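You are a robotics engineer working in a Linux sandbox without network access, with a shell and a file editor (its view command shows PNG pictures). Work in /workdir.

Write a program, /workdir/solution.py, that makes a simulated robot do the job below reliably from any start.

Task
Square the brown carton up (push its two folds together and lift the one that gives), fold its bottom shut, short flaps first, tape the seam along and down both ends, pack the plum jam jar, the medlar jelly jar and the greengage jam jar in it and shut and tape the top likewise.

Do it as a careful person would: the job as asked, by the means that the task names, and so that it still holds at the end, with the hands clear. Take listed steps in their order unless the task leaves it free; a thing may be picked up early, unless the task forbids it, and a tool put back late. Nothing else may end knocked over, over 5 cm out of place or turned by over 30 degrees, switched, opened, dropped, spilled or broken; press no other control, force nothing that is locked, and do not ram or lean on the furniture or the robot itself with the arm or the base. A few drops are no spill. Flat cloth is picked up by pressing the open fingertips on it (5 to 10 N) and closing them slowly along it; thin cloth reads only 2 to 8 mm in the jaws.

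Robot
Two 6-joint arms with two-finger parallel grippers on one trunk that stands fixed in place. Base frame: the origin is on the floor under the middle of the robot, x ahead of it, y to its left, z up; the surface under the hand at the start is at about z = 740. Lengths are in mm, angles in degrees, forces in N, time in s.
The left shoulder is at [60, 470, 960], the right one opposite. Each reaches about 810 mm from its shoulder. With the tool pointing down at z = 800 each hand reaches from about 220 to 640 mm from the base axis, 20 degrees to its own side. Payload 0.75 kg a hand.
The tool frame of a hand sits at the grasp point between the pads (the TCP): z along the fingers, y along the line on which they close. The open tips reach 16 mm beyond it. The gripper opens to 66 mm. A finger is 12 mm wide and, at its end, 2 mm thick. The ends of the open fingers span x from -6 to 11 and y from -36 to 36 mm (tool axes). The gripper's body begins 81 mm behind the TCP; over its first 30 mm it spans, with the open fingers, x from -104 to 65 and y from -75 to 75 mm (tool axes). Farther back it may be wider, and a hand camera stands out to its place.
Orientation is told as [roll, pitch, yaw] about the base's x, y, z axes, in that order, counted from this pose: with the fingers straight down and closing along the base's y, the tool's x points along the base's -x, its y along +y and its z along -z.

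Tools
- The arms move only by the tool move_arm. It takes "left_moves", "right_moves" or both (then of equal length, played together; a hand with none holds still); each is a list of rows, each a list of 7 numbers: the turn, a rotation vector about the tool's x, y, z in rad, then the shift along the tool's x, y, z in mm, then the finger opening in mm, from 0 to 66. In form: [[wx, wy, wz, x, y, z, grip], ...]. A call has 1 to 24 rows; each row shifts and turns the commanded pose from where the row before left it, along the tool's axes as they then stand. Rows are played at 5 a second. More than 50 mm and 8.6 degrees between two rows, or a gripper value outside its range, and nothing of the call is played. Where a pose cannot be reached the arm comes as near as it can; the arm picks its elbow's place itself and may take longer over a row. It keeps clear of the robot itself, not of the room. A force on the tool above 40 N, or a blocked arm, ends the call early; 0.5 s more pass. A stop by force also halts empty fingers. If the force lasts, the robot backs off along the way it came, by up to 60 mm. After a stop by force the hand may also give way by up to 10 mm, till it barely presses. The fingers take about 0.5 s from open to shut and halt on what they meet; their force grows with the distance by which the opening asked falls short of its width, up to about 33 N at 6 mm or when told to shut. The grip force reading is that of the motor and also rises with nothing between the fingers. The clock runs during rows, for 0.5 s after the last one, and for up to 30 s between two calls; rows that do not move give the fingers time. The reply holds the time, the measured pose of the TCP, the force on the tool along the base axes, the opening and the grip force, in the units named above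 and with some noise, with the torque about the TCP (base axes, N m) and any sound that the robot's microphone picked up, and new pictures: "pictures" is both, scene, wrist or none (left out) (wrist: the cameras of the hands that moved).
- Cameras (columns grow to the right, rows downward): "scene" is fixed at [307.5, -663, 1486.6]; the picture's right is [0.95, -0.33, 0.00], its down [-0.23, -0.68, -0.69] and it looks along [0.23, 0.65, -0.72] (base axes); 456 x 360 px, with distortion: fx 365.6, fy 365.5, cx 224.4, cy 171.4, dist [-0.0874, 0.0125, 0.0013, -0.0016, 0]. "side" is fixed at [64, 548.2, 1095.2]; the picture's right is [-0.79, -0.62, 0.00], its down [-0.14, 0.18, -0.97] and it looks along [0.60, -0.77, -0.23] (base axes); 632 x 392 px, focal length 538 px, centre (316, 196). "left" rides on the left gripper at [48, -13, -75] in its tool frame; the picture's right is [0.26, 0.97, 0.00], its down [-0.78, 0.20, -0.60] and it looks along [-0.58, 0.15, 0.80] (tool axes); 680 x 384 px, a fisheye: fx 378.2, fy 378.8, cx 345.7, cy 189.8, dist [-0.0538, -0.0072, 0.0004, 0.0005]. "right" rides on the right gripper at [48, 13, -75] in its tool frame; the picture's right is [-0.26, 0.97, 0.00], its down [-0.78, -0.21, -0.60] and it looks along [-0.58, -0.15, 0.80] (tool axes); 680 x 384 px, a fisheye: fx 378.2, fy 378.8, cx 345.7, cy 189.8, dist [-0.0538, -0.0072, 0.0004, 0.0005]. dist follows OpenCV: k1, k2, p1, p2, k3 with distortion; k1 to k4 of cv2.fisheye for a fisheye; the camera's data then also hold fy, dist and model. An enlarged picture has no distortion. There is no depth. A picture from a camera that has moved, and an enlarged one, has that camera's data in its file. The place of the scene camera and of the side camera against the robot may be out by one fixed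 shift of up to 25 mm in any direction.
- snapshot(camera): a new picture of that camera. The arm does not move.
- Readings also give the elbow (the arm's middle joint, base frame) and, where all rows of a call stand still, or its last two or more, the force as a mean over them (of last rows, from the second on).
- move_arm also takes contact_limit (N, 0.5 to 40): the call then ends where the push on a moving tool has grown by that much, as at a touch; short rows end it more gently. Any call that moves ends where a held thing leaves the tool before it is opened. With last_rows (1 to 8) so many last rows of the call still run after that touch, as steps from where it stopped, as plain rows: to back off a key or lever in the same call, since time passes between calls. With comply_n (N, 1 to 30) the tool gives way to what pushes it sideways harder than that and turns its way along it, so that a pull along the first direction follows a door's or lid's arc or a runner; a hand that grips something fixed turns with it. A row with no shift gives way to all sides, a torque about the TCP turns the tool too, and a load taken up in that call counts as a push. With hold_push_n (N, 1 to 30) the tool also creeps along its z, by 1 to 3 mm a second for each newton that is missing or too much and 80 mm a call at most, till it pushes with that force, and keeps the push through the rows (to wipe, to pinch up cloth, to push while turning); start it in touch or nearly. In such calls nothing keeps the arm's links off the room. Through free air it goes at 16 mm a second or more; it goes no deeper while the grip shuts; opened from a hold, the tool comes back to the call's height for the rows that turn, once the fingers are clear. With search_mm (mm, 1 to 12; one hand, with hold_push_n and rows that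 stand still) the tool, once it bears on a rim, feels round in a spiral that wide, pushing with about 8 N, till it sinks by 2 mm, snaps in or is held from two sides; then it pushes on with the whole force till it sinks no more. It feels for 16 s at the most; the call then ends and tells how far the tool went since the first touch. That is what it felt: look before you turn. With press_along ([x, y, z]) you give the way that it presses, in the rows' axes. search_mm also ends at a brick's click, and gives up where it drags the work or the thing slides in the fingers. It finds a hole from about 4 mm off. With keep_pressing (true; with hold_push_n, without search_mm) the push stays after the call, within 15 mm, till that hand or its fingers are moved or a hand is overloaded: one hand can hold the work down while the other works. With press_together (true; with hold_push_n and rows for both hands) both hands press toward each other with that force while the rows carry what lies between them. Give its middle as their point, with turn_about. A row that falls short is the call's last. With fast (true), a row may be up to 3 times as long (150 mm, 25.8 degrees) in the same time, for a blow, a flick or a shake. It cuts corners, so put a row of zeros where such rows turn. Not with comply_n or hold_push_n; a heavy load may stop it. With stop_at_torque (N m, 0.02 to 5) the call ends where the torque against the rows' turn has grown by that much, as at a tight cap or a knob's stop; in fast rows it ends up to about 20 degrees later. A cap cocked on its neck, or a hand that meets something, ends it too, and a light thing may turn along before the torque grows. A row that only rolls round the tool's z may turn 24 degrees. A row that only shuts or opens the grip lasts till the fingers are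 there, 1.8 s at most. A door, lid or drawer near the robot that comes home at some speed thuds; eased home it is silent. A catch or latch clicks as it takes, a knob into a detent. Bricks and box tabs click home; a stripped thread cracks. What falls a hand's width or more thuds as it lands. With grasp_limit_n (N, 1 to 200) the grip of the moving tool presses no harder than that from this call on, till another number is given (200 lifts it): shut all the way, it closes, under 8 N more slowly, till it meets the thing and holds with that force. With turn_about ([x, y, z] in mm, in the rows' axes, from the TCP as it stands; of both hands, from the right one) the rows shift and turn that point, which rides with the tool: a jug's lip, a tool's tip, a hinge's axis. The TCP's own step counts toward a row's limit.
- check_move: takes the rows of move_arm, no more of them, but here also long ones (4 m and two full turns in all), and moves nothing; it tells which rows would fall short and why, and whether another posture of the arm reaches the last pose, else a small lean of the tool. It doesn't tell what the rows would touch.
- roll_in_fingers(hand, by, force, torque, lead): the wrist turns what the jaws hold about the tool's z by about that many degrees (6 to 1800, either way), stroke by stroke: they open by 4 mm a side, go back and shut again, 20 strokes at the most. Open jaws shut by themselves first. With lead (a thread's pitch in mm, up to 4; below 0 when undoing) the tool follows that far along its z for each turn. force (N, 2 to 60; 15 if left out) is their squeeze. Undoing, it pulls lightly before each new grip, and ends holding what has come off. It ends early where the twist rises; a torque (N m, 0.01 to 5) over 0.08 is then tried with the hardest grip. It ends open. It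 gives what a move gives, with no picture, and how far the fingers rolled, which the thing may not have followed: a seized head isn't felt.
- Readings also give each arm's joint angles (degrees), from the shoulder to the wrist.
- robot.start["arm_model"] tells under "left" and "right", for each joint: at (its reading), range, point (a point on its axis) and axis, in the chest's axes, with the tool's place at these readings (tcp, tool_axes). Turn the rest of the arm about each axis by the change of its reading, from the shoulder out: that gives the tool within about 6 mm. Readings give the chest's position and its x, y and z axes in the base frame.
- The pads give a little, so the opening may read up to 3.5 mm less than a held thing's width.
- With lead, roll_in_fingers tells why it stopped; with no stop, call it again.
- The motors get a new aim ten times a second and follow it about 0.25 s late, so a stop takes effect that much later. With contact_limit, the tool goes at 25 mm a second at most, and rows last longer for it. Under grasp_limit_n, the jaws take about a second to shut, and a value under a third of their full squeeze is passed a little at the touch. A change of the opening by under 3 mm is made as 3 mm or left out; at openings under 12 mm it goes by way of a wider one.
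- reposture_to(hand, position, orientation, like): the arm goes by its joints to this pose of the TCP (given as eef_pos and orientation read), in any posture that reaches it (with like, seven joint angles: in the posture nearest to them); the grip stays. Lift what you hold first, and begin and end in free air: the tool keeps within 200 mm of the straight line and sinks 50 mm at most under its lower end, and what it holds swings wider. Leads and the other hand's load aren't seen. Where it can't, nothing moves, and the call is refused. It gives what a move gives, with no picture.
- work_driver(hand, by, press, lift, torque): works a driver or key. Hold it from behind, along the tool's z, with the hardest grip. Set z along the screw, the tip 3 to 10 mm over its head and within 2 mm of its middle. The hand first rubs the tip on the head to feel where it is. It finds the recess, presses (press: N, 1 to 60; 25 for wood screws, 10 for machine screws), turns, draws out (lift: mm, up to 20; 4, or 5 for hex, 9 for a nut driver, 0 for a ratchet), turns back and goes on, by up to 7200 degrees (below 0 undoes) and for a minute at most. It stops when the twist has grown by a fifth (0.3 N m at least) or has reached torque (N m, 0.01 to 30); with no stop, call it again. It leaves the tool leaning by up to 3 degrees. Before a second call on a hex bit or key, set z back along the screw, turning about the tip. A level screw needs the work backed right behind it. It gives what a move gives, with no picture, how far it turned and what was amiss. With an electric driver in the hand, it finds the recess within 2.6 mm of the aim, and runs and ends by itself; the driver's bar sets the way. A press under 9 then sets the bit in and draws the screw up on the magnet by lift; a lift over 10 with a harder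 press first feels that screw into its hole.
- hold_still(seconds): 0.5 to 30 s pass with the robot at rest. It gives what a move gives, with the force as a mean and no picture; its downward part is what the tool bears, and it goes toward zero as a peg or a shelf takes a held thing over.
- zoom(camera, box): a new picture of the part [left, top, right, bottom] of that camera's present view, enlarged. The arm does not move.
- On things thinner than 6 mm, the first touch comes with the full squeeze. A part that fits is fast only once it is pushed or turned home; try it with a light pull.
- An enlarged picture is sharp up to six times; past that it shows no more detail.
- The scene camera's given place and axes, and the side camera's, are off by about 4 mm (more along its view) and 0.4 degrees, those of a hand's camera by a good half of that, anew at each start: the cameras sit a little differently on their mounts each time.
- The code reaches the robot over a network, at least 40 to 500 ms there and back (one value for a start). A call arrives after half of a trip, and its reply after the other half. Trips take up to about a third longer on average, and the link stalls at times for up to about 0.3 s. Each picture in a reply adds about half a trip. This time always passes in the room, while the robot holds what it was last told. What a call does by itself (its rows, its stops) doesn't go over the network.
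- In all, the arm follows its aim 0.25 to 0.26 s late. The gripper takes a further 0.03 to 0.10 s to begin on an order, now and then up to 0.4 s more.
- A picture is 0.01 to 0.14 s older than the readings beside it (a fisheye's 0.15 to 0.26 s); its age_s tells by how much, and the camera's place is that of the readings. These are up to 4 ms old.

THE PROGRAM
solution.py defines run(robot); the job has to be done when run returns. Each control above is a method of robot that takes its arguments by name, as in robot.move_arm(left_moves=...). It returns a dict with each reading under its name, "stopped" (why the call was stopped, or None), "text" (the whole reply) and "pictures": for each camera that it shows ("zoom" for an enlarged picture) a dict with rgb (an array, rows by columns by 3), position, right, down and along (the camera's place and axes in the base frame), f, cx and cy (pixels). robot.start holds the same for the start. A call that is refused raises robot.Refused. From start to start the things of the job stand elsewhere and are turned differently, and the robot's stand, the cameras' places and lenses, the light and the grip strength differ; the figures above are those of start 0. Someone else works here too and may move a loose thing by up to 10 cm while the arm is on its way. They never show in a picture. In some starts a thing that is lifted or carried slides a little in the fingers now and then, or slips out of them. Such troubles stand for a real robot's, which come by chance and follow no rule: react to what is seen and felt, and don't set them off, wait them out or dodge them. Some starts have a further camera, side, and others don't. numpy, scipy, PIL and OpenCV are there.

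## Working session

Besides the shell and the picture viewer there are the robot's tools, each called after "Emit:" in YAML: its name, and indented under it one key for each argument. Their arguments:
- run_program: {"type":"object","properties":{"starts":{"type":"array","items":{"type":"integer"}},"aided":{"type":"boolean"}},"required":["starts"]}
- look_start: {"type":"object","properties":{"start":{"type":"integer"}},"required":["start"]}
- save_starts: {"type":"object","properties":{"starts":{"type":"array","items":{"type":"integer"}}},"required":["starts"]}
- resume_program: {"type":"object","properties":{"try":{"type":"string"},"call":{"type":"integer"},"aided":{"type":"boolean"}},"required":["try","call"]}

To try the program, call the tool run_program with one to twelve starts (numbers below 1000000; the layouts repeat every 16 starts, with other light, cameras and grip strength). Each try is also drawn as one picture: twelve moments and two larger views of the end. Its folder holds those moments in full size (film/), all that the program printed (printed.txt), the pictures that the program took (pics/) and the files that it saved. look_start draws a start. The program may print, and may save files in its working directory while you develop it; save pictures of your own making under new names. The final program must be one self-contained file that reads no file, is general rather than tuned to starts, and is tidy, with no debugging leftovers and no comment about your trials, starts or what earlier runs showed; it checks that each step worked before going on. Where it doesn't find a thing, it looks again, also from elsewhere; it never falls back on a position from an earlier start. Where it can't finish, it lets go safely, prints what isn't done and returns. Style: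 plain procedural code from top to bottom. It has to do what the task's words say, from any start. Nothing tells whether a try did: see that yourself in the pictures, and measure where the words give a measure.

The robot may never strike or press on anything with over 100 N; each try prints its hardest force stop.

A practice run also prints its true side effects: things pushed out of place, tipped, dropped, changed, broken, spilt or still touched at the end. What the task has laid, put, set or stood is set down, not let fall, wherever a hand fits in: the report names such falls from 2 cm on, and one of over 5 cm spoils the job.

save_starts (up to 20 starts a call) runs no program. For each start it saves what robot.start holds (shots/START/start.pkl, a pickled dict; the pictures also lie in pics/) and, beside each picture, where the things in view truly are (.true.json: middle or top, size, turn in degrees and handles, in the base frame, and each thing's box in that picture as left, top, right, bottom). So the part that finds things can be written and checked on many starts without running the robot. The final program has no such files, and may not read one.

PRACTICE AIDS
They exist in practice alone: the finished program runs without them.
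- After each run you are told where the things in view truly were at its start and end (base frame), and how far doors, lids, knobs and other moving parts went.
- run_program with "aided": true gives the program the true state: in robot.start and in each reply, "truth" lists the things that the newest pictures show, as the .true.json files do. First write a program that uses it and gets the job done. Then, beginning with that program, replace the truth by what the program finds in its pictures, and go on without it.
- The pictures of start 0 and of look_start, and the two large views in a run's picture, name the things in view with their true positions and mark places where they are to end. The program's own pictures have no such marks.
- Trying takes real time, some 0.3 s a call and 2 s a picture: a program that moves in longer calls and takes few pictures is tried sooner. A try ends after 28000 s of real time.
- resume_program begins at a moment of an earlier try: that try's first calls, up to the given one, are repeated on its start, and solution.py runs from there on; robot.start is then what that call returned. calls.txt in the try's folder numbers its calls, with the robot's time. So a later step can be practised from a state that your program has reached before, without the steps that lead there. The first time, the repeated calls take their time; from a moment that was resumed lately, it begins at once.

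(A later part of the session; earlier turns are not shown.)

```bash
cd /workdir; cat src/c_vision.py src/d_looking.py
```

```text
# ---------------------------------------------------------------- the carton's model

LENGTH, WIDTH, CARD, FLAP = 200.0, 140.0, 3.5, 70.0
WALLS = ("front", "back", "left", "right")


def carton(middle, axes, square=90.0, flaps=None):
    """A carton: its middle, its axes (along the seam, toward the top, from front to back), the angle
    between its walls and the angles of the folded flaps, by (wall, end), with end +1 for the top."""
    return SimpleNamespace(middle=middle, axes=axes, square=square, flaps=dict(flaps or {}))


def wall_frame(box, wall):
    """A wall's middle, its lengthwise direction, its outward normal, its half length and half height."""
    along, up, back = box.axes.T
    across = along * cos(box.square) + back * sin(box.square)
    if wall in ("front", "back"):
        s = 1 if wall == "back" else -1
        return box.middle + s * (across * WIDTH + back * CARD) / 2, along, s * back, LENGTH / 2, 48.0
    s = 1 if wall == "right" else -1
    out = s * np.cross(up, across)
    return box.middle + (s * along * LENGTH + out * CARD) / 2, across, out, WIDTH / 2, 44.5


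def hinge(box, wall, end):
    """The middle of a flap's crease, the direction of the unfolded flap and the wall's outward normal."""
    middle, _, out, _, height = wall_frame(box, wall)
    return middle + end * height * box.axes[:, 1], end * box.axes[:, 1], out


def on_flap(crease, angle, radius, above=0.0):
    """A point at a radius from the crease and some way over the outer face of a flap folded by angle."""
    pivot, up, out = crease
    return pivot + radius * (up * cos(angle) - out * sin(angle)) + (above + CARD / 2) * (out * cos(angle) + up * sin(angle))


def panels(box):
    """The walls and flaps as blocks."""
    blocks = []
    for wall in WALLS:
        middle, along, out, half, height = wall_frame(box, wall)
        blocks.append((middle, np.column_stack([along, box.axes[:, 1], out]), vec(half, height, CARD / 2)))
        for end in (1, -1):
            pivot, up, _ = hinge(box, wall, end)
            angle = box.flaps.get((wall, end), 0)
            way = up * cos(angle) - out * sin(angle)
            blocks.append((pivot + way * FLAP / 2, np.column_stack([along, way, np.cross(along, way)]),
                           vec(half - 3.8, FLAP / 2, CARD / 2)))
    return blocks


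def brown_part(box):
    """The panels as they look: their cut edges are dark."""
    return [(middle, axes, half - vec(0, 0, .9)) for middle, axes, half in panels(box)]


def flat_carton(x, y, yaw):
    return carton(vec(x, y, TABLE + CARD + 2.45), turn(Z * yaw), 2.0)


# ---------------------------------------------------------------- the other things' models

SPOKES = unit(np.array([(x, y, z) for x in (-1, 0, 1) for y in (-1, 0, 1) for z in (-1, 0, 1) if x or y or z], float))


def drum(middle, radius, half_height):
    """Points that span an upright cylinder."""
    return np.array([middle + heading(a) * radius + Z * z for a in range(0, 360, 12) for z in (half_height, -half_height)])


def bar(middle, half, rounding):
    """Points that span a block with rounded edges."""
    return np.array([middle + (half - rounding) * corner + spoke * rounding for corner in np.sign(SPOKES[SPOKES.all(1)])
                     for spoke in SPOKES if (spoke * corner >= 0).all()])


# The tape gun's frame has its origin in the roller, x from the handle to the nose and z along the roller, up as it lies.
GUN_PARTS = [(bar(vec(-226.5, 31.9, .5), vec(63.7, 10.5, 15.8), 4.2), "red"), (drum(vec(-104.4, 57.1, 0), 53.8, 24.2), "brown")]
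GUN_HUB = (drum(vec(-104.4, 57.1, 24), 36.6, .5), "red")


def solids(pose, parts):
    return [(*pose, points, tone) for points, tone in parts]


# ---------------------------------------------------------------- cameras

def project(camera, points):
    c = (points - camera.position) @ camera.axes
    k = camera.dist
    if camera.fisheye:
        r = norm(c[..., :2]) + 1e-9
        t = np.minimum(np.arctan2(r, c[..., 2]), 1.6)
        x, y = np.moveaxis(c[..., :2], -1, 0) * t * (1 + t**2 * (k[0] + t**2 * (k[1] + t**2 * (k[2] + t**2 * k[3])))) / r
    else:
        x, y = np.clip(np.moveaxis(c[..., :2], -1, 0) / np.maximum(c[..., 2], 1), -1.5, 1.5)
        r2 = x * x + y * y
        s = 1 + r2 * (k[0] + r2 * (k[1] + r2 * k[4]))
        x, y = x * s + 2 * k[2] * x * y + k[3] * (r2 + 2 * x * x), y * s + k[2] * (r2 + 2 * y * y) + 2 * k[3] * x * y
    return np.stack([x, y], -1) * camera.focal + camera.centre


def nudged(camera, d):
    return SimpleNamespace(**{**vars(camera), "position": camera.position + d[:3], "axes": turn(d[3:6]) @ camera.axes})


def placed(view, errors=None):
    """A hand camera's view, put where the arm's errors say that it was."""
    errors = S.errors[view.hand] if errors is None else errors
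    p, R = true_pose(view.hand, view.joints[view.hand], errors)
    return SimpleNamespace(**{**vars(view), "position": p + R @ (view.mount[0] + errors[2, :3]),
                              "axes": R @ turn(errors[2, 3:]) @ view.mount[1], "errors": errors})


def ramp(v, low, high):
    return np.clip((v - low) / (high - low), 0, 1)


def make_view(name, picture, reply):
    """A picture with its camera, its colour measures and the part that the robot itself does not hide."""
    view = SimpleNamespace(
        hand=name if name in HANDS else None, rgb=picture["rgb"], position=np.array(picture["position"]),
        axes=np.column_stack([picture[k] for k in ("right", "down", "along")]),
        focal=vec(picture["f"], picture.get("fy", picture["f"])), centre=vec(picture["cx"], picture["cy"]),
        dist=picture.get("dist", np.zeros(5)), fisheye=picture.get("model") == "fisheye",
        joints={h: read_joints(reply, h) for h in HANDS})
    if view.hand:
        tcp, R = read_pose(reply, name)
        view.mount = (R.T @ (view.position - tcp) - TCP_TO_TIP, R.T @ view.axes)
        view = placed(view)
    smooth = cv2.GaussianBlur(view.rgb.astype(np.float32), (0, 0), .8) + 4
    red, yellow = np.log(smooth[..., 0] / smooth[..., 1]), np.log(smooth[..., 1] / smooth[..., 2])
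    view.light, warm = np.log(smooth.mean(2) + 10), ramp(red, 0, .1) * ramp(yellow - .55 * red, 0, .12)
    view.tones = {"brown": warm * ramp(red + yellow, .3, .5), "orange": warm * ramp(red + yellow, .7, 1.2),
                  "red": ramp(red - yellow, .15, .75) * ramp(yellow, -.35, -.15)}
    hidden = np.zeros(red.shape, np.uint8)
    for hand in HANDS:
        balls = arm_balls(hand, view.joints[hand], reply[hand + "_gripper_width"])
        n = len(FINGER_BALLS)
        groups = [balls[:n], balls[n:2 * n]] + ([] if hand == name else list(balls[2 * n:, None]))
        for group in groups:
            points = (group[:, None, :3] + SPOKES * (group[:, None, 3:] + (3 if hand == name else 14))).reshape(-1, 3)
            points = points[unit(points - view.position) @ view.axes[:, 2] > .1]
            if len(points):
                cv2.fillConvexPoly(hidden, cv2.convexHull(project(view, points).astype(np.int32)), 1)
    view.clear = 1 - hidden.astype(np.float32)
    return view


def sample(image, uv):
    uv = np.atleast_3d(uv.astype(np.float32)) if uv.ndim == 3 else uv[None].astype(np.float32)
    return cv2.remap(image, uv[..., 0], uv[..., 1], cv2.INTER_LINEAR).squeeze()


# ---------------------------------------------------------------- fitting outlines

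def first_hit(eye, points, blocks, shrink=0.0):
    """The share of the way from the eye to each point at which a block is first met."""
    first = np.full(points.shape[:-1], np.inf)
    for middle, axes, half in blocks:
        start, way = (eye - middle) @ axes, (points - eye) @ axes + 1e-9
        a, b = (shrink - half - start) / way, (half - shrink - start) / way
        enter, leave = np.minimum(a, b).max(-1), np.maximum(a, b).min(-1)
        first = np.where((enter < leave) & (enter > 0), np.minimum(first, enter), first)
    return first


def block_points(blocks, index, local):
    middles, axes = (np.array([b[k] for b in blocks])[index] for k in (0, 1))
    return middles + np.einsum("nij,nj->ni", axes, local)


def outline(eye, blocks, spacing=9):
    """Points on the blocks' visible outlines: block, place and outward way in its axes, and whether
    only background lies beyond."""
    index, local, outward = [], [], []
    for i, (middle, axes, half) in enumerate(blocks):
        seen_from = (eye - middle) @ axes
        for k in np.flatnonzero(half > 5):
            u, v = (k + 1) % 3, (k + 2) % 3
            for su, sv in ((1, 1), (1, -1), (-1, 1), (-1, -1)):
                if (su * seen_from[u] > half[u]) == (sv * seen_from[v] > half[v]):
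                    continue
                n = int(2 * half[k] / spacing)
                p = np.zeros((n, 3))
                p[:, k], p[:, u], p[:, v] = ((np.arange(n) + .5) / n * 2 - 1) * half[k], su * half[u], sv * half[v]
                way = unit(np.cross(p - seen_from, np.eye(3)[k]))
                index += [i] * n
                local.append(p)
                outward.append(way * np.sign(way[:, u] * su + way[:, v] * sv)[:, None])
    index, local, outward = np.array(index), np.vstack(local), np.vstack(outward)
    points = block_points(blocks, index, local)
    distance = norm(points - eye)
    near, far = (block_points(blocks, index, local + d * outward) for d in (2.5, 6))
    beyond = first_hit(eye, near, blocks)
    keep = (first_hit(eye, points, blocks, .3) > 1 - 2 / distance) & (beyond > 1 + 8 / distance)
    keep &= first_hit(eye, points, [DECK], -12) > 1
    return index[keep], local[keep], outward[keep], (np.isinf(beyond) & np.isinf(first_hit(eye, far, blocks)))[keep]


def silhouette(eye, shapes, spacing=4):
    """The same for convex solids, each as if it stood alone."""
    rows = []
    for i, (origin, axes, points, _) in enumerate(shapes):
        hull = ConvexHull(np.vstack([(eye - origin) @ axes, points]))
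        for corners, plane in zip(hull.simplices, hull.equations):
            if 0 in corners:
                a, b = hull.points[corners[corners > 0]]
                n = int(norm(b - a) / spacing + .75)
                rows += [(i, a + (b - a) * (k + .5) / n, plane[:3], True) for k in range(n)]
    return map(np.array, zip(*rows))


def edge_evidence(view, model, x, scale):
    """Across each outline point, how much each place looks like that edge; and how the points move with x."""
    camera, blocks = model(x)
    plain = len(blocks[0]) == 3
    index, local, outward, rim = (outline if plain else silhouette)(camera.position, blocks)
    tones = np.array(["brown" if plain else b[3] for b in blocks])[index]

    def pixels(values, offset=0):
        camera, blocks = model(values)
        return project(camera, block_points(blocks, index, local + offset))

    uv = pixels(x)
    normal = unit(pixels(x, outward) - uv)
    slopes = np.stack([((pixels(x + .1 * e) - uv) * normal).sum(1) / .1 for e in np.eye(len(x))], 1)
    width = int(np.clip(scale / 2, 2, 8))
    reach = int(2.5 * scale + width + 1)
    across = np.arange(-reach, reach + 1.0)
    grid = uv[:, None] + across[:, None] * normal[:, None]

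    def profile(image):
        return sum(sample(image, grid + k * normal[:, None, ::-1] * [1, -1]) for k in (-3, 0, 3)) / 3

    def fall(image, w):
        return cv2.filter2D(profile(image), -1, np.r_[np.ones(w), 0, -np.ones(w)][None] / w)

    clear = cv2.erode((profile(view.clear) > .99).astype(np.uint8), np.ones((1, 2 * width + 1), np.uint8))
    inner = .4 * ramp(np.abs(fall(view.light, 2)), 0, .25) ** 2 * (scale < 8)
    outer = sum(ramp(fall(view.tones[tone], width), 0, 1) ** 2 * (tones == tone)[:, None] for tone in set(tones))
    evidence = (np.where(rim[:, None], outer, inner) if plain else outer + 5 * inner * (scale < 5)) * clear
    return evidence, across, slopes, rim & (clear[:, reach] > 0)


def fit_outline(views, model, spread, scales):
    """Finds the values x, around zero by spread, for which model(view, x) = (camera, blocks) fits the views.

    Returns x, its covariance and the share of the silhouette that was found.
    """
    x, prior = np.zeros(len(spread)), np.diag(1 / np.square(spread))
    for scale in scales:
        found = [edge_evidence(v, lambda values: model(v, values), x, scale) for v in views]
        evidence, slopes, rim = (np.concatenate([f[k] for f in found]) for k in (0, 2, 3))
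        across, step = found[0][1], np.zeros(len(x))
        for _ in range(4):
            likely = evidence * np.exp(-.5 * ((across - (slopes @ step)[:, None]) / scale) ** 2)
            weight = likely.max(1) / (likely.max(1) + .1) / (scale * scale + 1) / 4
            information = slopes.T * weight @ slopes + prior
            step = np.linalg.solve(information, slopes.T * weight @ (likely @ across / (likely.sum(1) + 1e-9)) - prior @ x)
        x = x + step
    return x, np.linalg.inv(information), (likely.max(1)[rim] > .15).sum() / max(rim.sum(), 25)


def fingertips(view):
    """Where the corners of the open fingertips should lie in a hand's view."""
    p, R = true_pose(view.hand, view.joints[view.hand], view.errors)
    return project(view, p + np.array([(6, 33.2, 0), (6, -33.2, 0)]) @ R.T)


def find_fingertips(views):
    """Where they do lie. The fingers stand still in the views of a hand, while the room moves."""
    light = np.mean([cv2.GaussianBlur(v.rgb.max(2).astype(np.float32), (0, 0), .7) for v in views], 0)
    corners = []
    for slant, corner in zip((.35, -.35), fingertips(views[0])):
        left, top = (corner - 45).astype(int)
        window = light[top:top + 110, left:left + 90]
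        rows, columns = np.nonzero(window < np.percentile(window, [10, 75]).mean())
        height = rows + slant * columns
        highest = height < height.min() + 1.5
        corners.append((left + columns[highest].mean(), top + rows[highest].mean()))
    return np.array(corners)


def calibrate(views, place):
    """Finds the arms' errors and the flat carton's place (x, y, yaw) from hand views of it."""
    spread = np.array([[1, 1, 1, 3, 3, 3], [2.5, 2.5, 2.5, .3, .3, .3], [2.3, 2.3, 2.3, .3, .3, .3]])
    slack = np.diag(np.square([.7, .7, .7, .15, .15, .15]))
    own = {h: [v for v in views if v.hand == h] for h in HANDS}
    tips = {h: find_fingertips(own[h]) for h in HANDS}
    for doubt, scales in ((4, (32, 24, 16, 10, 6, 4, 2.5)), (1.5, (10, 6, 4, 2.5, 1.5)), (1, (4, 2.5, 1.5, 1.5))):
        blocks, start, sightings = brown_part(flat_carton(*place)), place, []
        for view in map(placed, views):
            d, covariance, share = fit_outline([view], lambda v, x: (nudged(v, x), blocks), doubt * vec(4, 4, 4, 1, 1, 1), scales)
            if share > .6:
                sightings.append((view, nudged(view, d), np.linalg.inv(np.linalg.cholesky(covariance + slack))))

        def misfit(x):
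            errors, W = dict(zip(HANDS, x[3:].reshape(2, 3, 6) * spread)), turn(Z * (x[2] - start[2]))
            rows = [x[3:]] + [(fingertips(placed(own[h][0], errors[h])) - tips[h]).ravel() / 1.5 for h in HANDS]
            for view, seen, whiten in sightings:
                camera = placed(view, errors[view.hand])
                position = W.T @ (camera.position - vec(*x[:2], 0)) + vec(*start[:2], 0)
                rows.append(whiten @ np.r_[position - seen.position, turn_of(W.T @ camera.axes @ seen.axes.T)])
            return np.concatenate(rows)

        best = least_squares(misfit, np.r_[place, np.ravel([S.errors[h] / spread for h in HANDS])], loss="soft_l1", f_scale=2, max_nfev=12)
        place, S.errors = best.x[:3], dict(zip(HANDS, best.x[3:].reshape(2, 3, 6) * spread))
    agree = [s[0].hand for s, r in zip(sightings, norm(best.fun[44:].reshape(-1, 6))) if r < 5]
    return place, min(agree.count(h) for h in HANDS)


# ---------------------------------------------------------------- looking

def begin(robot):
    S.robot, S.things = robot, {}
    S.errors, S.load = {h: np.zeros((3, 6)) for h in HANDS}, {h: np.zeros((0, 4)) for h in HANDS}
    S.weight, S.point = {h: 0 for h in HANDS}, {h: STILL for h in HANDS}
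    S.aim, S.command, S.lead, S.trim, S.push, S.unsure = {}, {}, {}, {}, {}, {}
    take(robot.start)
    S.opening = {h: min(max(width(h), 0), 66) for h in HANDS}
    for hand in HANDS:
        start_afresh(hand)


def look(name):
    wait(.5)
    return make_view(name, S.robot.snapshot(camera=name)["pictures"][name], S.reply)


def camera_pose(hand, target, toward, elevation, distance, roll=0):
    """The pose at which a hand's camera faces a target from a level direction."""
    s = SIDE[hand]
    along = -toward * cos(elevation) - Z * sin(elevation)
    R = turn(along * roll) @ tool_axes(along, np.cross(along, Z)) @ tool_axes(vec(-.58, .15 * s, .8), vec(.26 * s, .97, 0)).T
    return target - along * distance - R @ (vec(48, -13 * s, -75) - TCP_TO_TIP), R


def face(hand, target, bearing, elevation, distance):
    """Takes a hand to where its camera faces a target, as nearly from the given side as it can."""
    best, blocks = (-1e9, None), obstacles()
    for swing in (0, -20, 20, -45, 45):
        for rise in (0, 12, -12):
            for roll in range(0, 360, 30):
                pose = camera_pose(hand, target, heading(bearing + swing), min(elevation + rise, 88), distance, roll)
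                q, room = joints_for(hand, pose, 1)
                score = -abs(swing) - abs(rise) - .1 * np.abs(q - S.aim[hand]).sum()
                if room > 8 and score > best[0] and clearance(hand, q, 66, blocks) > 25:
                    best = score, q
    if best[1] is None:
        raise Trouble("the %s hand finds no place to look from" % hand)
    travel(hand, best[1], 66)


def put_carton(box):
    S.box, S.things["carton"] = box, panels(box)


def fit_carton(views, box, doubt, flaps=None):
    """Fits a carton that stands on the table to the views.

    doubt is in mm; flaps gives the doubt in the angles of those that may have moved.
    """
    flaps = flaps or {}

    def shaped(x):
        angles = {**box.flaps, **{key: box.flaps.get(key, 0) + a for key, a in zip(flaps, x[7:])}}
        return carton(box.middle + x[:3], turn(x[3:6]) @ box.axes, box.square + x[6], angles)

    def model(view, x):
        return view, brown_part(shaped(x))

    spread = vec(doubt, doubt, 2, 1, 1, doubt / 2, doubt / 3, *flaps.values())
    scales = [s for s in (32, 24, 16, 10, 6, 4, 2.5, 1.5, 1.5) if s < 1.5 * max([doubt, *flaps.values()]) + 3]
    x, _, share = fit_outline(views, model, spread, scales)
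    return shaped(x), share
```

```bash
cd /workdir; for f in h mk fake lib xb xg xr x6 x7 x14 x15; do echo "#### $f"; cat dev/$f.py; done; cat /tmp/t27.py
```

```text
#### h

# ---------------------------------------------------------------- dev harness
import sys, pickle, builtins, base64, traceback, time
from PIL import Image
_log = open('log.txt', 'w')
def _f(a):
    if isinstance(a, dict): return ' '.join('%s:%s' % (k if not isinstance(k, tuple) else k[0][0] + 'tb'[k[1] < 0], _f(v)) for k, v in a.items())
    if isinstance(a, (list, tuple, np.ndarray)): return '(' + ' '.join(_f(x) for x in a) + ')'
    if isinstance(a, (float, np.floating)): return ('%.2f' % a).rstrip('0').rstrip('.') if abs(a) < 1 else ('%.1f' % a).replace('.0', '') if abs(a) < 20 else '%.0f' % a
    return str(a)
def note(*a): builtins.print(*[_f(x) for x in a], file=_log, flush=True)
D = SimpleNamespace(n=0, T={}, flaps={}, square=2., fake=False)
def shot(cam, name):
    r = S.robot.snapshot(camera=cam); D.n += 1
    for t in r.get('truth') or []: D.T[t['name']] = t
    if not D.fake: Image.fromarray(r['pictures'][cam]['rgb']).save('%02d_%s.png' % (D.n, name))
    return r
def true_box(T):
    for n, t in T.items():
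        w = n.split()
        if n.endswith('wall'): D.square = 180 - t['now'] if 'back' in n else t['now']
        if n.endswith('flap'): D.flaps[w[2], 1 if w[3] == 'top' else -1] = t['now']
    box = carton(np.zeros(3), np.eye(3), D.square, D.flaps); a = []; b = []
    for n, t in T.items():
        w = n.split()
        if n == 'brown carton' or n.endswith('wall'): a.append(wall_frame(box, w[2] if len(w) > 2 else 'front')[0]); b.append(t['centre'])
        if n.endswith('flap'):
            k = w[2], 1 if w[3] == 'top' else -1; H = hinge(box, *k); a += [H[0], on_flap(H, D.flaps[k], 35.3, -CARD / 2)]; b += [t['pivot'], t['centre']]
    if len(a) < 4: return None
    a = np.array(a); b = np.array(b); R = Rotation.align_vectors(b - b.mean(0), a - a.mean(0))[0].as_matrix()
    return carton(b.mean(0) - R @ a.mean(0), R, D.square, D.flaps)
def show(box): return 'C', np.round(box.middle), 'yaw', azimuth(box.axes[:, 0]), 'up', np.round(box.axes[:, 1] * 57.3), 'sq', box.square, {k: round(v) for k, v in box.flaps.items() if abs(v) > 2.5}
def truth(tag, cams=('side',), hands=HANDS):
    if D.fake: return getattr(S, 'box', None)
    D.T = {}
    for c in cams:
        try: shot(c, tag)
        except S.robot.Refused: shot('scene', tag)
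    box = true_box(D.T)
    note(tag, *(show(box) if box else ()), *[x for h in hands for x in (h[0].upper(), np.round(lag(h)), np.round(S.reply[h + '_ft_force']), round(width(h)))])
    return box
def zoom_at(cam, P, rad, name):
    if D.fake: return
    r = S.robot.snapshot(camera=cam); v = make_view(cam, r['pictures'][cam], S.reply); u = project(v, P); k = v.focal[0] * rad / norm(P - v.position); H, W = v.rgb.shape[:2]
    r = S.robot.zoom(camera=cam, box=[int(b) for b in (max(0, u[0] - k * W / H), max(0, u[1] - k), min(W, u[0] + k * W / H), min(H, u[1] + k))]); D.n += 1
    Image.fromarray(r['pictures']['zoom']['rgb']).save('%02d_%s.png' % (D.n, name))
def checkpoint(name):
    wait(.5); note('CK', name, 't', str(S.reply['time_s']))
    pickle.dump(({k: v for k, v in vars(S).items() if k != 'robot'}, D.flaps, D.square), open('ck_%s.pkl' % name, 'wb'))
def keep(name, obj):
    if not D.fake: pickle.dump(obj, open(name + '.pkl', 'wb'))
_play0=play; SERVO=[]
def play(track, **o):
    r=_play0(track, **o); who=sys._getframe(1).f_code.co_name
    if r: SERVO.extend((who,h,S.aim[h],S.lead[h],S.trim[h].copy(),S.joints[h],S.reply[h+'_ft_force'],S.push[h],S.reply[h+'_wrist_torque'],S.command[h]) for h in track[0])
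    return r
def run(robot):
    begin(robot)
    if STATE:
        s, D.flaps, D.square = pickle.loads(base64.b64decode(STATE)); vars(S).update(s); take(robot.start)
    try: experiment()
    except Exception: note(*[l.strip() for l in traceback.format_exc().split('\n') if l.strip(' ~^')][-9:]) if not D.fake else traceback.print_exc()
    keep('servo',SERVO)
#### mk
"""python3 dev/mk.py EXP1,EXP2 [runs/X/ck_name.pkl] : builds the dev solution.py, prints the resume call"""
import sys,glob,pickle,base64,os,re
src=''.join(open(f).read() for f in sorted(glob.glob('/workdir/src/[a-y]_*.py')))
state=''
if len(sys.argv)>2:
    s=pickle.load(open(sys.argv[2],'rb')); t=s[0]['reply']['time_s']; pickle.dump(s,open('/tmp/ck.pkl','wb')); s[0].pop('reply'); state=base64.b64encode(pickle.dumps(s)).decode()
    d=os.path.dirname(sys.argv[2]); c=[l.split()[0] for l in open(d+'/calls.txt') if abs(float(l.split()[1])-t)<.06]; print('resume',os.path.basename(d),c)
open('/workdir/solution.py','w').write(src+open('/workdir/dev/h.py').read()+'STATE=%r\n'%state+''.join(open('/workdir/dev/%s.py'%f).read() for f in sys.argv[1].split(',')))
#### fake
"""dry run of the dev solution.py from the checkpoint last built in: kinematics only"""
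import sys,os,pickle
src=open('/workdir/solution.py').read(); os.makedirs('/tmp/fk',exist_ok=True); os.chdir('/tmp/fk')
exec(compile(src,'solution.py','exec')); D.fake=True
r0=pickle.load(open(sys.argv[1] if len(sys.argv)>1 else '/tmp/ck.pkl','rb')); r0=r0[0]['reply'] if 'reply' in r0[0] else r0[1]
class Fake:
    Refused=KeyboardInterrupt
    def __init__(s): s.n=0; s.first=True; s.start=r0
    def reply(s):
        r=dict(r0,text='',stopped=None,pictures={})
        for h in HANDS:
            p,R=links(h,S.aim[h])[:2]; r[h+'_eef_pos']=p; r[h+'_orientation']=Rotation.from_matrix(R@TOOL_DOWN).as_euler('xyz',degrees=True); r[h+'_joint angles']=np.insert(S.aim[h],2,0); r[h+'_gripper_width']=S.opening[h]
        return r
    def move_arm(s,**k): return s.reply()
    snapshot=zoom=hold_still=move_arm
    def reposture_to(s,hand,like,**k): S.aim[hand]=np.delete(like,2); return s.reply()
_play=play
def play(track,**o):
    w={}
    for st in track:
        q={h:st[h][:2] if h in st else (S.aim[h],S.opening[h]) for h in HANDS}; B={h:arm_balls(h,*q[h]) for h in HANDS}; g={'arms':ball_gap(*B.values())-6}
        for h in st:
            b=B[h][18:40]; g[h[0]+' fixed']=block_gap(b,FIXED)-6
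            for n,bl in S.things.items(): g[h[0]+' '+n]=block_gap(b,bl)-2
        for k,v in g.items(): w[k]=min(w.get(k,0),round(float(v)))
    w={k:v for k,v in w.items() if v<0}
    if w:
        f=sys._getframe(1)
        while f.f_code.co_name in('glide','shift','grip','settle','travel','go','force_through'): f=f.f_back
        note('HIT',w,src.split('\n')[f.f_lineno-1].strip()[:60])
    return _play(track,**o)
def look(name): return None
def fit_carton(views,box,*a,**k): return box,1
if 'fake_hooks' in globals(): fake_hooks()
run(Fake()); print(open('log.txt').read())
#### lib
import glob,pickle,sys
exec(''.join(open(f).read() for f in sorted(glob.glob('/workdir/src/[a-y]_*.py'))))
def note(*a): pass
from PIL import Image
np.set_printoptions(precision=1,suppress=True,linewidth=150)
S.errors={h:np.zeros((3,6)) for h in HANDS}; S.load={h:np.zeros((0,4)) for h in HANDS}; S.things={}
def refresh(v):
    "recompute the colour measures of an old view"
    import inspect
    pic=dict(rgb=v.rgb,position=v.position,right=v.axes[:,0],down=v.axes[:,1],along=v.axes[:,2],f=1,cx=0,cy=0)
    rep=pickle.load(open('/workdir/shots/0/start.pkl','rb')); w=make_view('scene',pic,rep); v.tones=w.tones; v.light=w.light; return v
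#### xb
def up_end(): return 1 if S.box.axes[2,1]>0 else -1
def seam():
    a=unit(level(S.box.axes[:,0])); return a*np.sign(a@heading(-20))
def wall_toward(d): return max(WALLS,key=lambda w:wall_frame(S.box,w)[2]@d)
def crease(d): return hinge(S.box,wall_toward(d),up_end())
def set_flap(d,a): S.box.flaps[wall_toward(d),up_end()]=a; put_carton(S.box)
def survey(doubt,fl):
    b=S.box
    for h in HANDS: face(h,b.middle+Z*40,SIDE[h]*100,55,330)
    V=[look(h) for h in HANDS]
    b,sh=fit_carton(V,b,doubt,{(w,up_end()):fl for w in WALLS}); note(sh,*show(b)); put_carton(b)
#### xg
GUN_BALLS=np.array([(-104+a,59+b,0,40) for a in(-20,20) for b in(-20,20)]+[(0,5,12,20),(0,5,-14,20),(-35,20,0,28),(-150,0,-20,14)]+[(u,32,-3,19) for u in(-180,-215,-250,-280)],float)
def gun_truth():
    if D.fake: return
    t=D.T.get('red tape gun')
    if not t: return
    p,R=where('right'); c=R.T@(np.array(t['centre'])-vec(5,-1.5,0)-p); h=R.T@(np.array(t['handles'][0])-vec(5,-1.5,0)-p); A=S.gunR; c=A.T@c+S.gunP; h=A.T@h+S.gunP
    note('   gun c',c-vec(-138.5,50.5,-3),'rot',wrap(azimuth(c-h)-azimuth(vec(93.4,17,0))),'droop',np.degrees(np.arcsin((c-h)[2]/95)),'roller lag',np.round(lag('right')+(R-aimed('right')[1])@S.point['right']))
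def gpose(p,G): return p+G@S.gunP,G@S.gunR.T
def at(s,h,e,side=0):
    b=S.box; a=seam(); u=a*cos(e)-Z*sin(e); w=np.cross(a,Z); G=np.column_stack([u,np.cross(w,u),w])
    return gpose(b.middle+a*s+Z*(49.75+h)+w*side,G)
def tr(tag,cams=('side',)): truth(tag,cams); gun_truth()
def fetch():
    G=turn(Z*10); O=vec(439-6,-441+2,772)+G@vec(138.5,-50.5,0); S.gun=(O,G); S.gunP=vec(-181,32,-27); S.gunR=tool_axes(-Z,X).T
    P=gpose(O,G); i,q=posture('right',[[moved(P,Z*90),P]],44,but=['gun'])
    travel('right',q,44); go('right',moved(P,Z*55)); settle('right'); go('right',P,speed=10); settle('right'); grip('right',0)
    del S.things['gun']; go('right',moved(P,Z*200),speed=8)
    S.gunP=vec(-181,32,-23); S.gunR=tool_axes(-Z*cos(45)+X*sin(45),X).T
    S.load['right']=np.c_[(GUN_BALLS[:,:3]-S.gunP)@S.gunR.T,GUN_BALLS[:,3]]; S.weight['right']=4.7; S.point['right']=S.gunR@-S.gunP
    grip('right',0); tr('lift',('scene',))
def putback():
    O,G0=S.gun; mid=O+G0@vec(-138.5,50.5,0)
    def way(dy):
        G=turn(Z*dy)@G0; edge=mid+G@vec(146.5,-50.5,-30)
        return lambda d,up=0:(edge+Z*up+turn(G[:,1]*d)@G@(vec(-181,32,-23)-vec(8,0,-30)),G@tool_axes(-Z,X))
    W=[way(d) for d in(0,-6,6,-12,12)]
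    i,q=posture('right',[[pose(45,50),pose(20),pose(0)] for pose in W],18,but=['gun']); pose=W[i]
    travel('right',q,pace=.6); settle('right'); tr('over',('scene',))
    go('right',pose(45,0),speed=8); S.weight['right']=2.5
    go('right',pose(30),pose(15),speed=8); tr('half',('scene',)); S.weight['right']=0
    go('right',pose(0,-1),speed=8); settle('right'); tr('down',('scene',)); grip('right',44); S.load['right']=np.zeros((0,4)); S.point['right']=STILL
    shift('right',Z*100); tr('put',('scene',)); note(D.T.get('red tape gun'))
def roller_truth():
    t=D.T.get('red tape gun'); b=true_box(D.T)
    if D.fake or not t or not b: return
    c,h=np.array(t['centre']),np.array(t['handles'][0]); p,R=where('right'); G0=R@S.gunR
    loc=vec(93.4,17,0)
    def f(x):
        G=turn(x)@G0; return np.r_[(G@loc-(c-h)),np.degrees(np.arccos(G[2,2]))-t['tilt'],x*.02]
    G=turn(least_squares(f,np.zeros(3)).x)@G0; r=c-G@vec(-138.5,50.5,-3)
    a=unit(level(b.axes[:,0])); a=a*np.sign(a@heading(-20)); B=np.array([a,Z,np.cross(a,Z)]); u,v,w=(B@G).T
    note('   TRUE roller',np.round(B@(r-b.middle-Z*49.75)),'e',np.degrees(np.arctan2(-u[1],u[0])),'axis(a,z)',np.degrees(w[:2]),'hand',np.round(turn_of(G0.T@G),1),np.round(G0.T@(r+G@S.gunP-vec(5,-1.5,0)-p)))
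    S.truegun=(r-vec(5,-1.5,0),G)
#### xr
def roller(s,h,e,fa=0,fz=0):
    a=seam(); p,R=at(s,h,e); push=a*fa+Z*fz
    S.twist=18*(np.cross(R@S.point['right'],-push)+np.cross(R@S.load['right'][:,:3].mean(0),-4.7*Z))@R[:,2]/1000
    return goal('right',(p,R@turn(-Z*S.twist)),None,push)
def roll(*W,z=None,t=False,fix=None,n=1):
    b=S.box; a=seam(); o=np.cross(Z,a); h='right'
    glide(*[roller(*x) for x in W],speed=4,spin=2.5)
    if fix is not None:
        for k in range(n):
            if correct(h,2.5,.6,fix)>1.5 and n>1: glide(goal(h),goal(h))
    q=S.joints[h]; pt=S.point[h]
    p,R=where(h); d=p+R@turn(Z*S.twist)@pt-b.middle-Z*49.75; B=np.array([a,Z,-o])
    J=np.array([strain(h,q,e,pt) for e in np.eye(3)]).T*JOINT_STIFFNESS[:,None]; tau=(S.aim[h]+S.trim[h]+strain(h,q,S.push[h],pt)-q)*JOINT_STIFFNESS
    wt=1/vec(.15,1.3,1.3,.25,.2,.04); f=np.linalg.lstsq(J*wt[:,None],tau*wt,rcond=None)[0]
    note(W[-1],'roller',np.round(B@d),'got',np.round(B@f,1),'tw',S.twist,'err',np.round(S.aim[h]-q,1))
    if t: D.T={}; shot('side','t'); roller_truth()
    if z is not None: zoom_at('side',b.middle+a*z+Z*20,70,'z')
def inspect():
    b=S.box; a=seam(); o=np.cross(Z,a)
    S.trim['left']=np.zeros(6); p,R=aimed('left'); glide(goal('left',(p+Z*8,R),None,STILL),goal('left',(p+Z*60+o*30,R)))
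    travel('right',vec(20,-10,100,0,60,20),pace=.6)
    face('left',b.middle-a*100+Z*25,azimuth(-a)-30,40,230); shot('left','wall')
#### x6
def longs():
    b=S.box; a=seam(); o=np.cross(Z,a); P=b.middle+Z*44.5-o*22; RH=leaning(-o,15,o)
    i,q=posture('right',[[(P+Z*z,RH) for z in(95,0)]],40)
    travel('right',q,38); go('right',(P+Z*30,RH)); settle('right'); go('right',(P+Z*3,RH),speed=8)
    grip('right',66); go('right',(P-Z*12,RH),speed=4); truth('down')
    H=crease(o); Rs=[leaning(o,45,s*a) for s in(1,-1)]; down=unit(o-Z)
    pose=lambda an,ab,R:(on_flap(H,an,46,ab)+down*33,R)
    i,q=posture('left',[[moved(pose(0,30,R),Z*20),pose(0,0,R),pose(90,0,R)] for R in Rs],66,but=['carton']); R=Rs[i]
    travel('left',q,66); go('left',pose(0,15,R)); settle('left')
    for an in range(0,91,10):
        force_through(goal('left',pose(an,1,R)),speed=6)
        if an%30==0: truth('p%d'%an)
    force_through(*[goal('left',pose(90,1,R))]*2); truth('pushed'); set_flap(o,90)
    grip('right',38); go('right',(P+Z*85,RH))
    H=crease(-o); R=leaning(-o,42,o); pose=lambda an,ab,r=54:(on_flap(H,an,r,ab),R)
    i,q=posture('right',[[moved(pose(0,35),Z*20),pose(0,0),pose(90,0)]],0,but=['carton'])
    travel('right',q,0); go('right',pose(0,15)); settle('right')
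    for an in range(0,91,10):
        force_through(goal('right',pose(an,2))|goal('left'),speed=6)
        if an%30==0: truth('p%d'%an)
    force_through(*[goal('right',pose(90,1))|goal('left')]*2); truth('pushed'); wait(15)
    S.trim={h:np.zeros(6) for h in HANDS}
    glide({h:(moved(aimed(h),Z*60+o*SIDE[h]*45),None,None) for h in HANDS}); set_flap(o,52); set_flap(-o,52); set_flap(a,89); set_flap(-a,89); truth('rel')
    survey(6,6); checkpoint('shut')
#### x7
PATH=[(135,-45,90),(115,12,90),(20,12,85),(-60,12,65),(-115,12,45),(-115,-45,40),(-115,-45,70)]
def experiment():
    longs(); fetch(); b=S.box; a=seam(); o=np.cross(Z,a)
    i,q=posture('right',[[at(*p) for p in PATH]],18,but=['carton'])
    travel('right',q,pace=.6); settle('right'); tr('up',('scene','side'))
    T=b.middle+Z*49.75-a*55; Rs=[leaning(-a,35,s*a) for s in(1,-1)]
    i,q=posture('left',[[(T+Z*z,R) for z in(80,0)] for R in Rs],but=['carton']); RL=Rs[i]
    travel('left',q,46); go('left',(T+Z*48,RL)); settle('left')
    glide(goal('left',(T+Z*22,RL),None,-Z*10),goal('left',(T+Z*10,RL),34,-Z*14),goal('left',(T+Z*1,RL),24,-Z*17),speed=4); settle('left',most=5); tr('held',('scene','side'))
    checkpoint('gunup')
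    def step(s,h,e,push,**k): force_through(goal('right',at(s,h,e),None,push)|goal('left'),**{'speed':5,'spin':3,**k})
    step(120,-45,90,STILL); step(115.5,-45,90,-a*4); tr('touch'); zoom_at('side',b.middle+a*100,90,'z')
    for h in(-30,-15,0): step(115.5,h,90,-a*4)
    tr('wall'); zoom_at('side',b.middle+a*100,90,'z')
    for t in(30,60,90): step(103.5+12*cos(t),12*sin(t),90,-(a*cos(t)+Z*sin(t))*4)
    step(80,12,90,-Z*5); tr('top'); zoom_at('side',b.middle+a*100,90,'z')
    for s in(60,40,20): step(s,12,88,-Z*5)
    tr('mid',('scene','side')); zoom_at('side',b.middle+a*70+Z*30,90,'z')
    checkpoint('mid')
#### x14
DATA=[]
def rec(*W,**k):
    roll(*W,t=1,**k)
    if not D.fake: DATA.append((S.robot.snapshot(camera='right')['pictures']['right'],{k:v for k,v in S.reply.items() if k!='pictures'},S.truegun,S.errors)); keep('data',DATA)
def experiment():
    b=S.box; a=seam(); o=np.cross(Z,a); S.trim['right']=np.zeros(6)
    rec((124,-45,90),fix=STILL,n=2); rec((115.5,-45,90,-1),(115.5,-45,90,-5),fix=a,n=2)
    roll((115.5,-25,90,-5,1),fix=a); rec((115.5,-6,90,-3,1.5),fix=a); S.trim['right']=np.zeros(6)
    roll((113,3,90,-2.5,1.5),(106,10,90,-2.5,1.5),(101,13,90,-2.5,1),(92,13,90,-2,0))
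    rec((84,12,90,-1.5,-4),fix=Z); rec((8,12,89,-1.5,-4),fix=Z)
    S.trim['left']=np.zeros(6); p,R=aimed('left'); glide(goal('left',(p+Z*8,R),None,STILL),goal('left',(p+Z*60-a*20,R)))
    T=b.middle+Z*49.75+a*30+o*50; RL=leaning(Y,40,-Y)
    i,q=posture('left',[[(T+Z*z,RL) for z in(60,0)]],0,but=['carton']); travel('left',q,0); go('left',(T+Z*8,RL)); glide(goal('left',(T,RL),None,-Z*16),speed=3)
    S.trim['right']=np.zeros(6)
    rec((0,22,89,0,0)); rec((0,22,55,0,0)); rec((0,22,25,0,0)); rec((0,22,70,0,0)); checkpoint('air')
    for s,e in((0,70),(-40,60),(-80,50)): rec((s,12,e,-1.5,-3),fix=Z)
    S.trim['right']=np.zeros(6)
    rec((-96,13,40,-2.5,0),(-112,12,30,-2.5,0),(-120,4,25,-1,-1),(-118,-12,25,0,-1))
    rec((-115.5,-12,25,5,0),fix=a,n=2)
    for h in(-30,-48): rec((-115.5,h,25,5,-1),fix=a)
    rec(*[(-115.5-max(0,-11.5*cos(e)+24.5*sin(e)-12),-48,e,3,0) for e in(40,52,60,70)])
    S.trim['right']=np.zeros(6); rec((-150,-48,70,0,0)); roll((-150,30,60,0,0)); inspect()
#### x15
def turn_over(target,ya):
    b=S.box; a=seam(); o=np.cross(Z,a); G0=b.middle-Z*16; G1=vec(*target,TABLE+49.75+16); dy=wrap(ya-azimuth(a))
    def pose(h,c,ang,yaw,cam,gap=0):
        W=turn(Z*yaw); out=W@o*SIDE[h]; up=W@turn(o*(ang+cam))@Z; lean=10*cos(ang)
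        return c+out*(WIDTH/2+CARD+6*abs(sin(lean))+gap),tool_axes(-out*cos(lean)-up*sin(lean),up)
    def path(d): return [(G0,0,0)]+[(np.r_[(G0+(G1-G0)*t)[:2],905],d*180*t,dy*t) for t in np.linspace(0,1,13)]+[(G1+Z*8,d*180,dy)]
    best=[]
    for d in(1,-1):
        try: best.append((d,{h:posture(h,[[pose(h,*w,cam) for w in path(d)] for cam in(0,18,-18)],but=['carton'],other=np.array([[0,0,0,1.]])) for h in HANDS}))
        except Trouble as e: note(d,e)
    d,ps=best[DIR if len(best)>1 else 0]; cam={h:(0,18,-18)[ps[h][0]] for h in HANDS}
    def both(w,gap=0,F=0): return {h:(pose(h,*w,cam[h],gap),66,-turn(Z*w[2])@o*SIDE[h]*F) for h in HANDS}
    W=path(d)
    for h in HANDS: travel(h,joints_for(h,pose(h,*W[0],cam[h],30),flip_of(ps[h][1]))[0],66)
    glide(both(W[0],6)); settle(*HANDS); glide(both(W[0],0,1),both(W[0],0,10),speed=3); truth('squeeze')
    for k,w in enumerate(W[1:]):
        glide(both(w,0,10),speed=10,spin=4)
        for h in HANDS: correct(h,2,.6)
        if k%3==0: truth('t%d'%k)
    glide(both((G1-Z*2,*W[-1][1:]),0,10),speed=3); truth('down')
    S.trim={h:np.zeros(6) for h in HANDS}
    glide(both((G1,*W[-1][1:]),0,0),both((G1+Z*5,*W[-1][1:]),30),speed=6); truth('free')
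    R=turn(Z*dy)@turn(o*180); put_carton(carton(G1-Z*16,R@b.axes,b.square,{(w,-1):90 for w in WALLS}))
DIR=0
def experiment():
    S.box.flaps.update({(w,-1):90 for w in WALLS}); put_carton(S.box)
    turn_over((375,-85),-22); survey(10,6); checkpoint('upright')
exec(open('/workdir/dev/lib.py').read())
def G(q): return 6.2*sin(q[1]+11)+5*sin(q[1]+q[2])
for name,c,ya,end,amax in (('top',vec(380,-87,790),-22,1,105),('bottom',vec(355,-90,858),-22,-1,131),('top420',vec(410,-100,790),-30,1,105)):
    a=heading(ya); o=np.cross(Z,a); box=carton(c,np.column_stack([a,Z*end,np.cross(a,Z*end)]))
    P=panels(box); longs=[P[1 if end>0 else 2],P[4 if end>0 else 5]]
    for h,wall,out in(('right','right',a),('left','left',-a)):
        H=hinge(box,wall,end); res=[]
        for sw in(0,20,40,60,-20,-40):
            for t in(10,20,30,40):
                for cam in(1,-1):
                    d=heading(azimuth(out)-sw); R=leaning(d,t,o*cam)
                    poses=[(on_flap(H,an,r,ab)-o*cam*8,R) for an,r,ab in((0,52,15),(45,50,0),(90,48,0),(amax,46,0))]
                    Q=[joints_for(h,p,1) for p in poses]; room=min(q[1] for q in Q)
                    gap=min(block_gap(carried(hand_balls(h,0),p),longs) for p in poses)
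                    if room>3 and gap>0: res.append((sw,t,cam,round(room),round(gap),round(Q[0][0][1])))
        print(name,h,[r for r in res if h=='right' or r[1]>=30 and r[0] in(0,20)])
```

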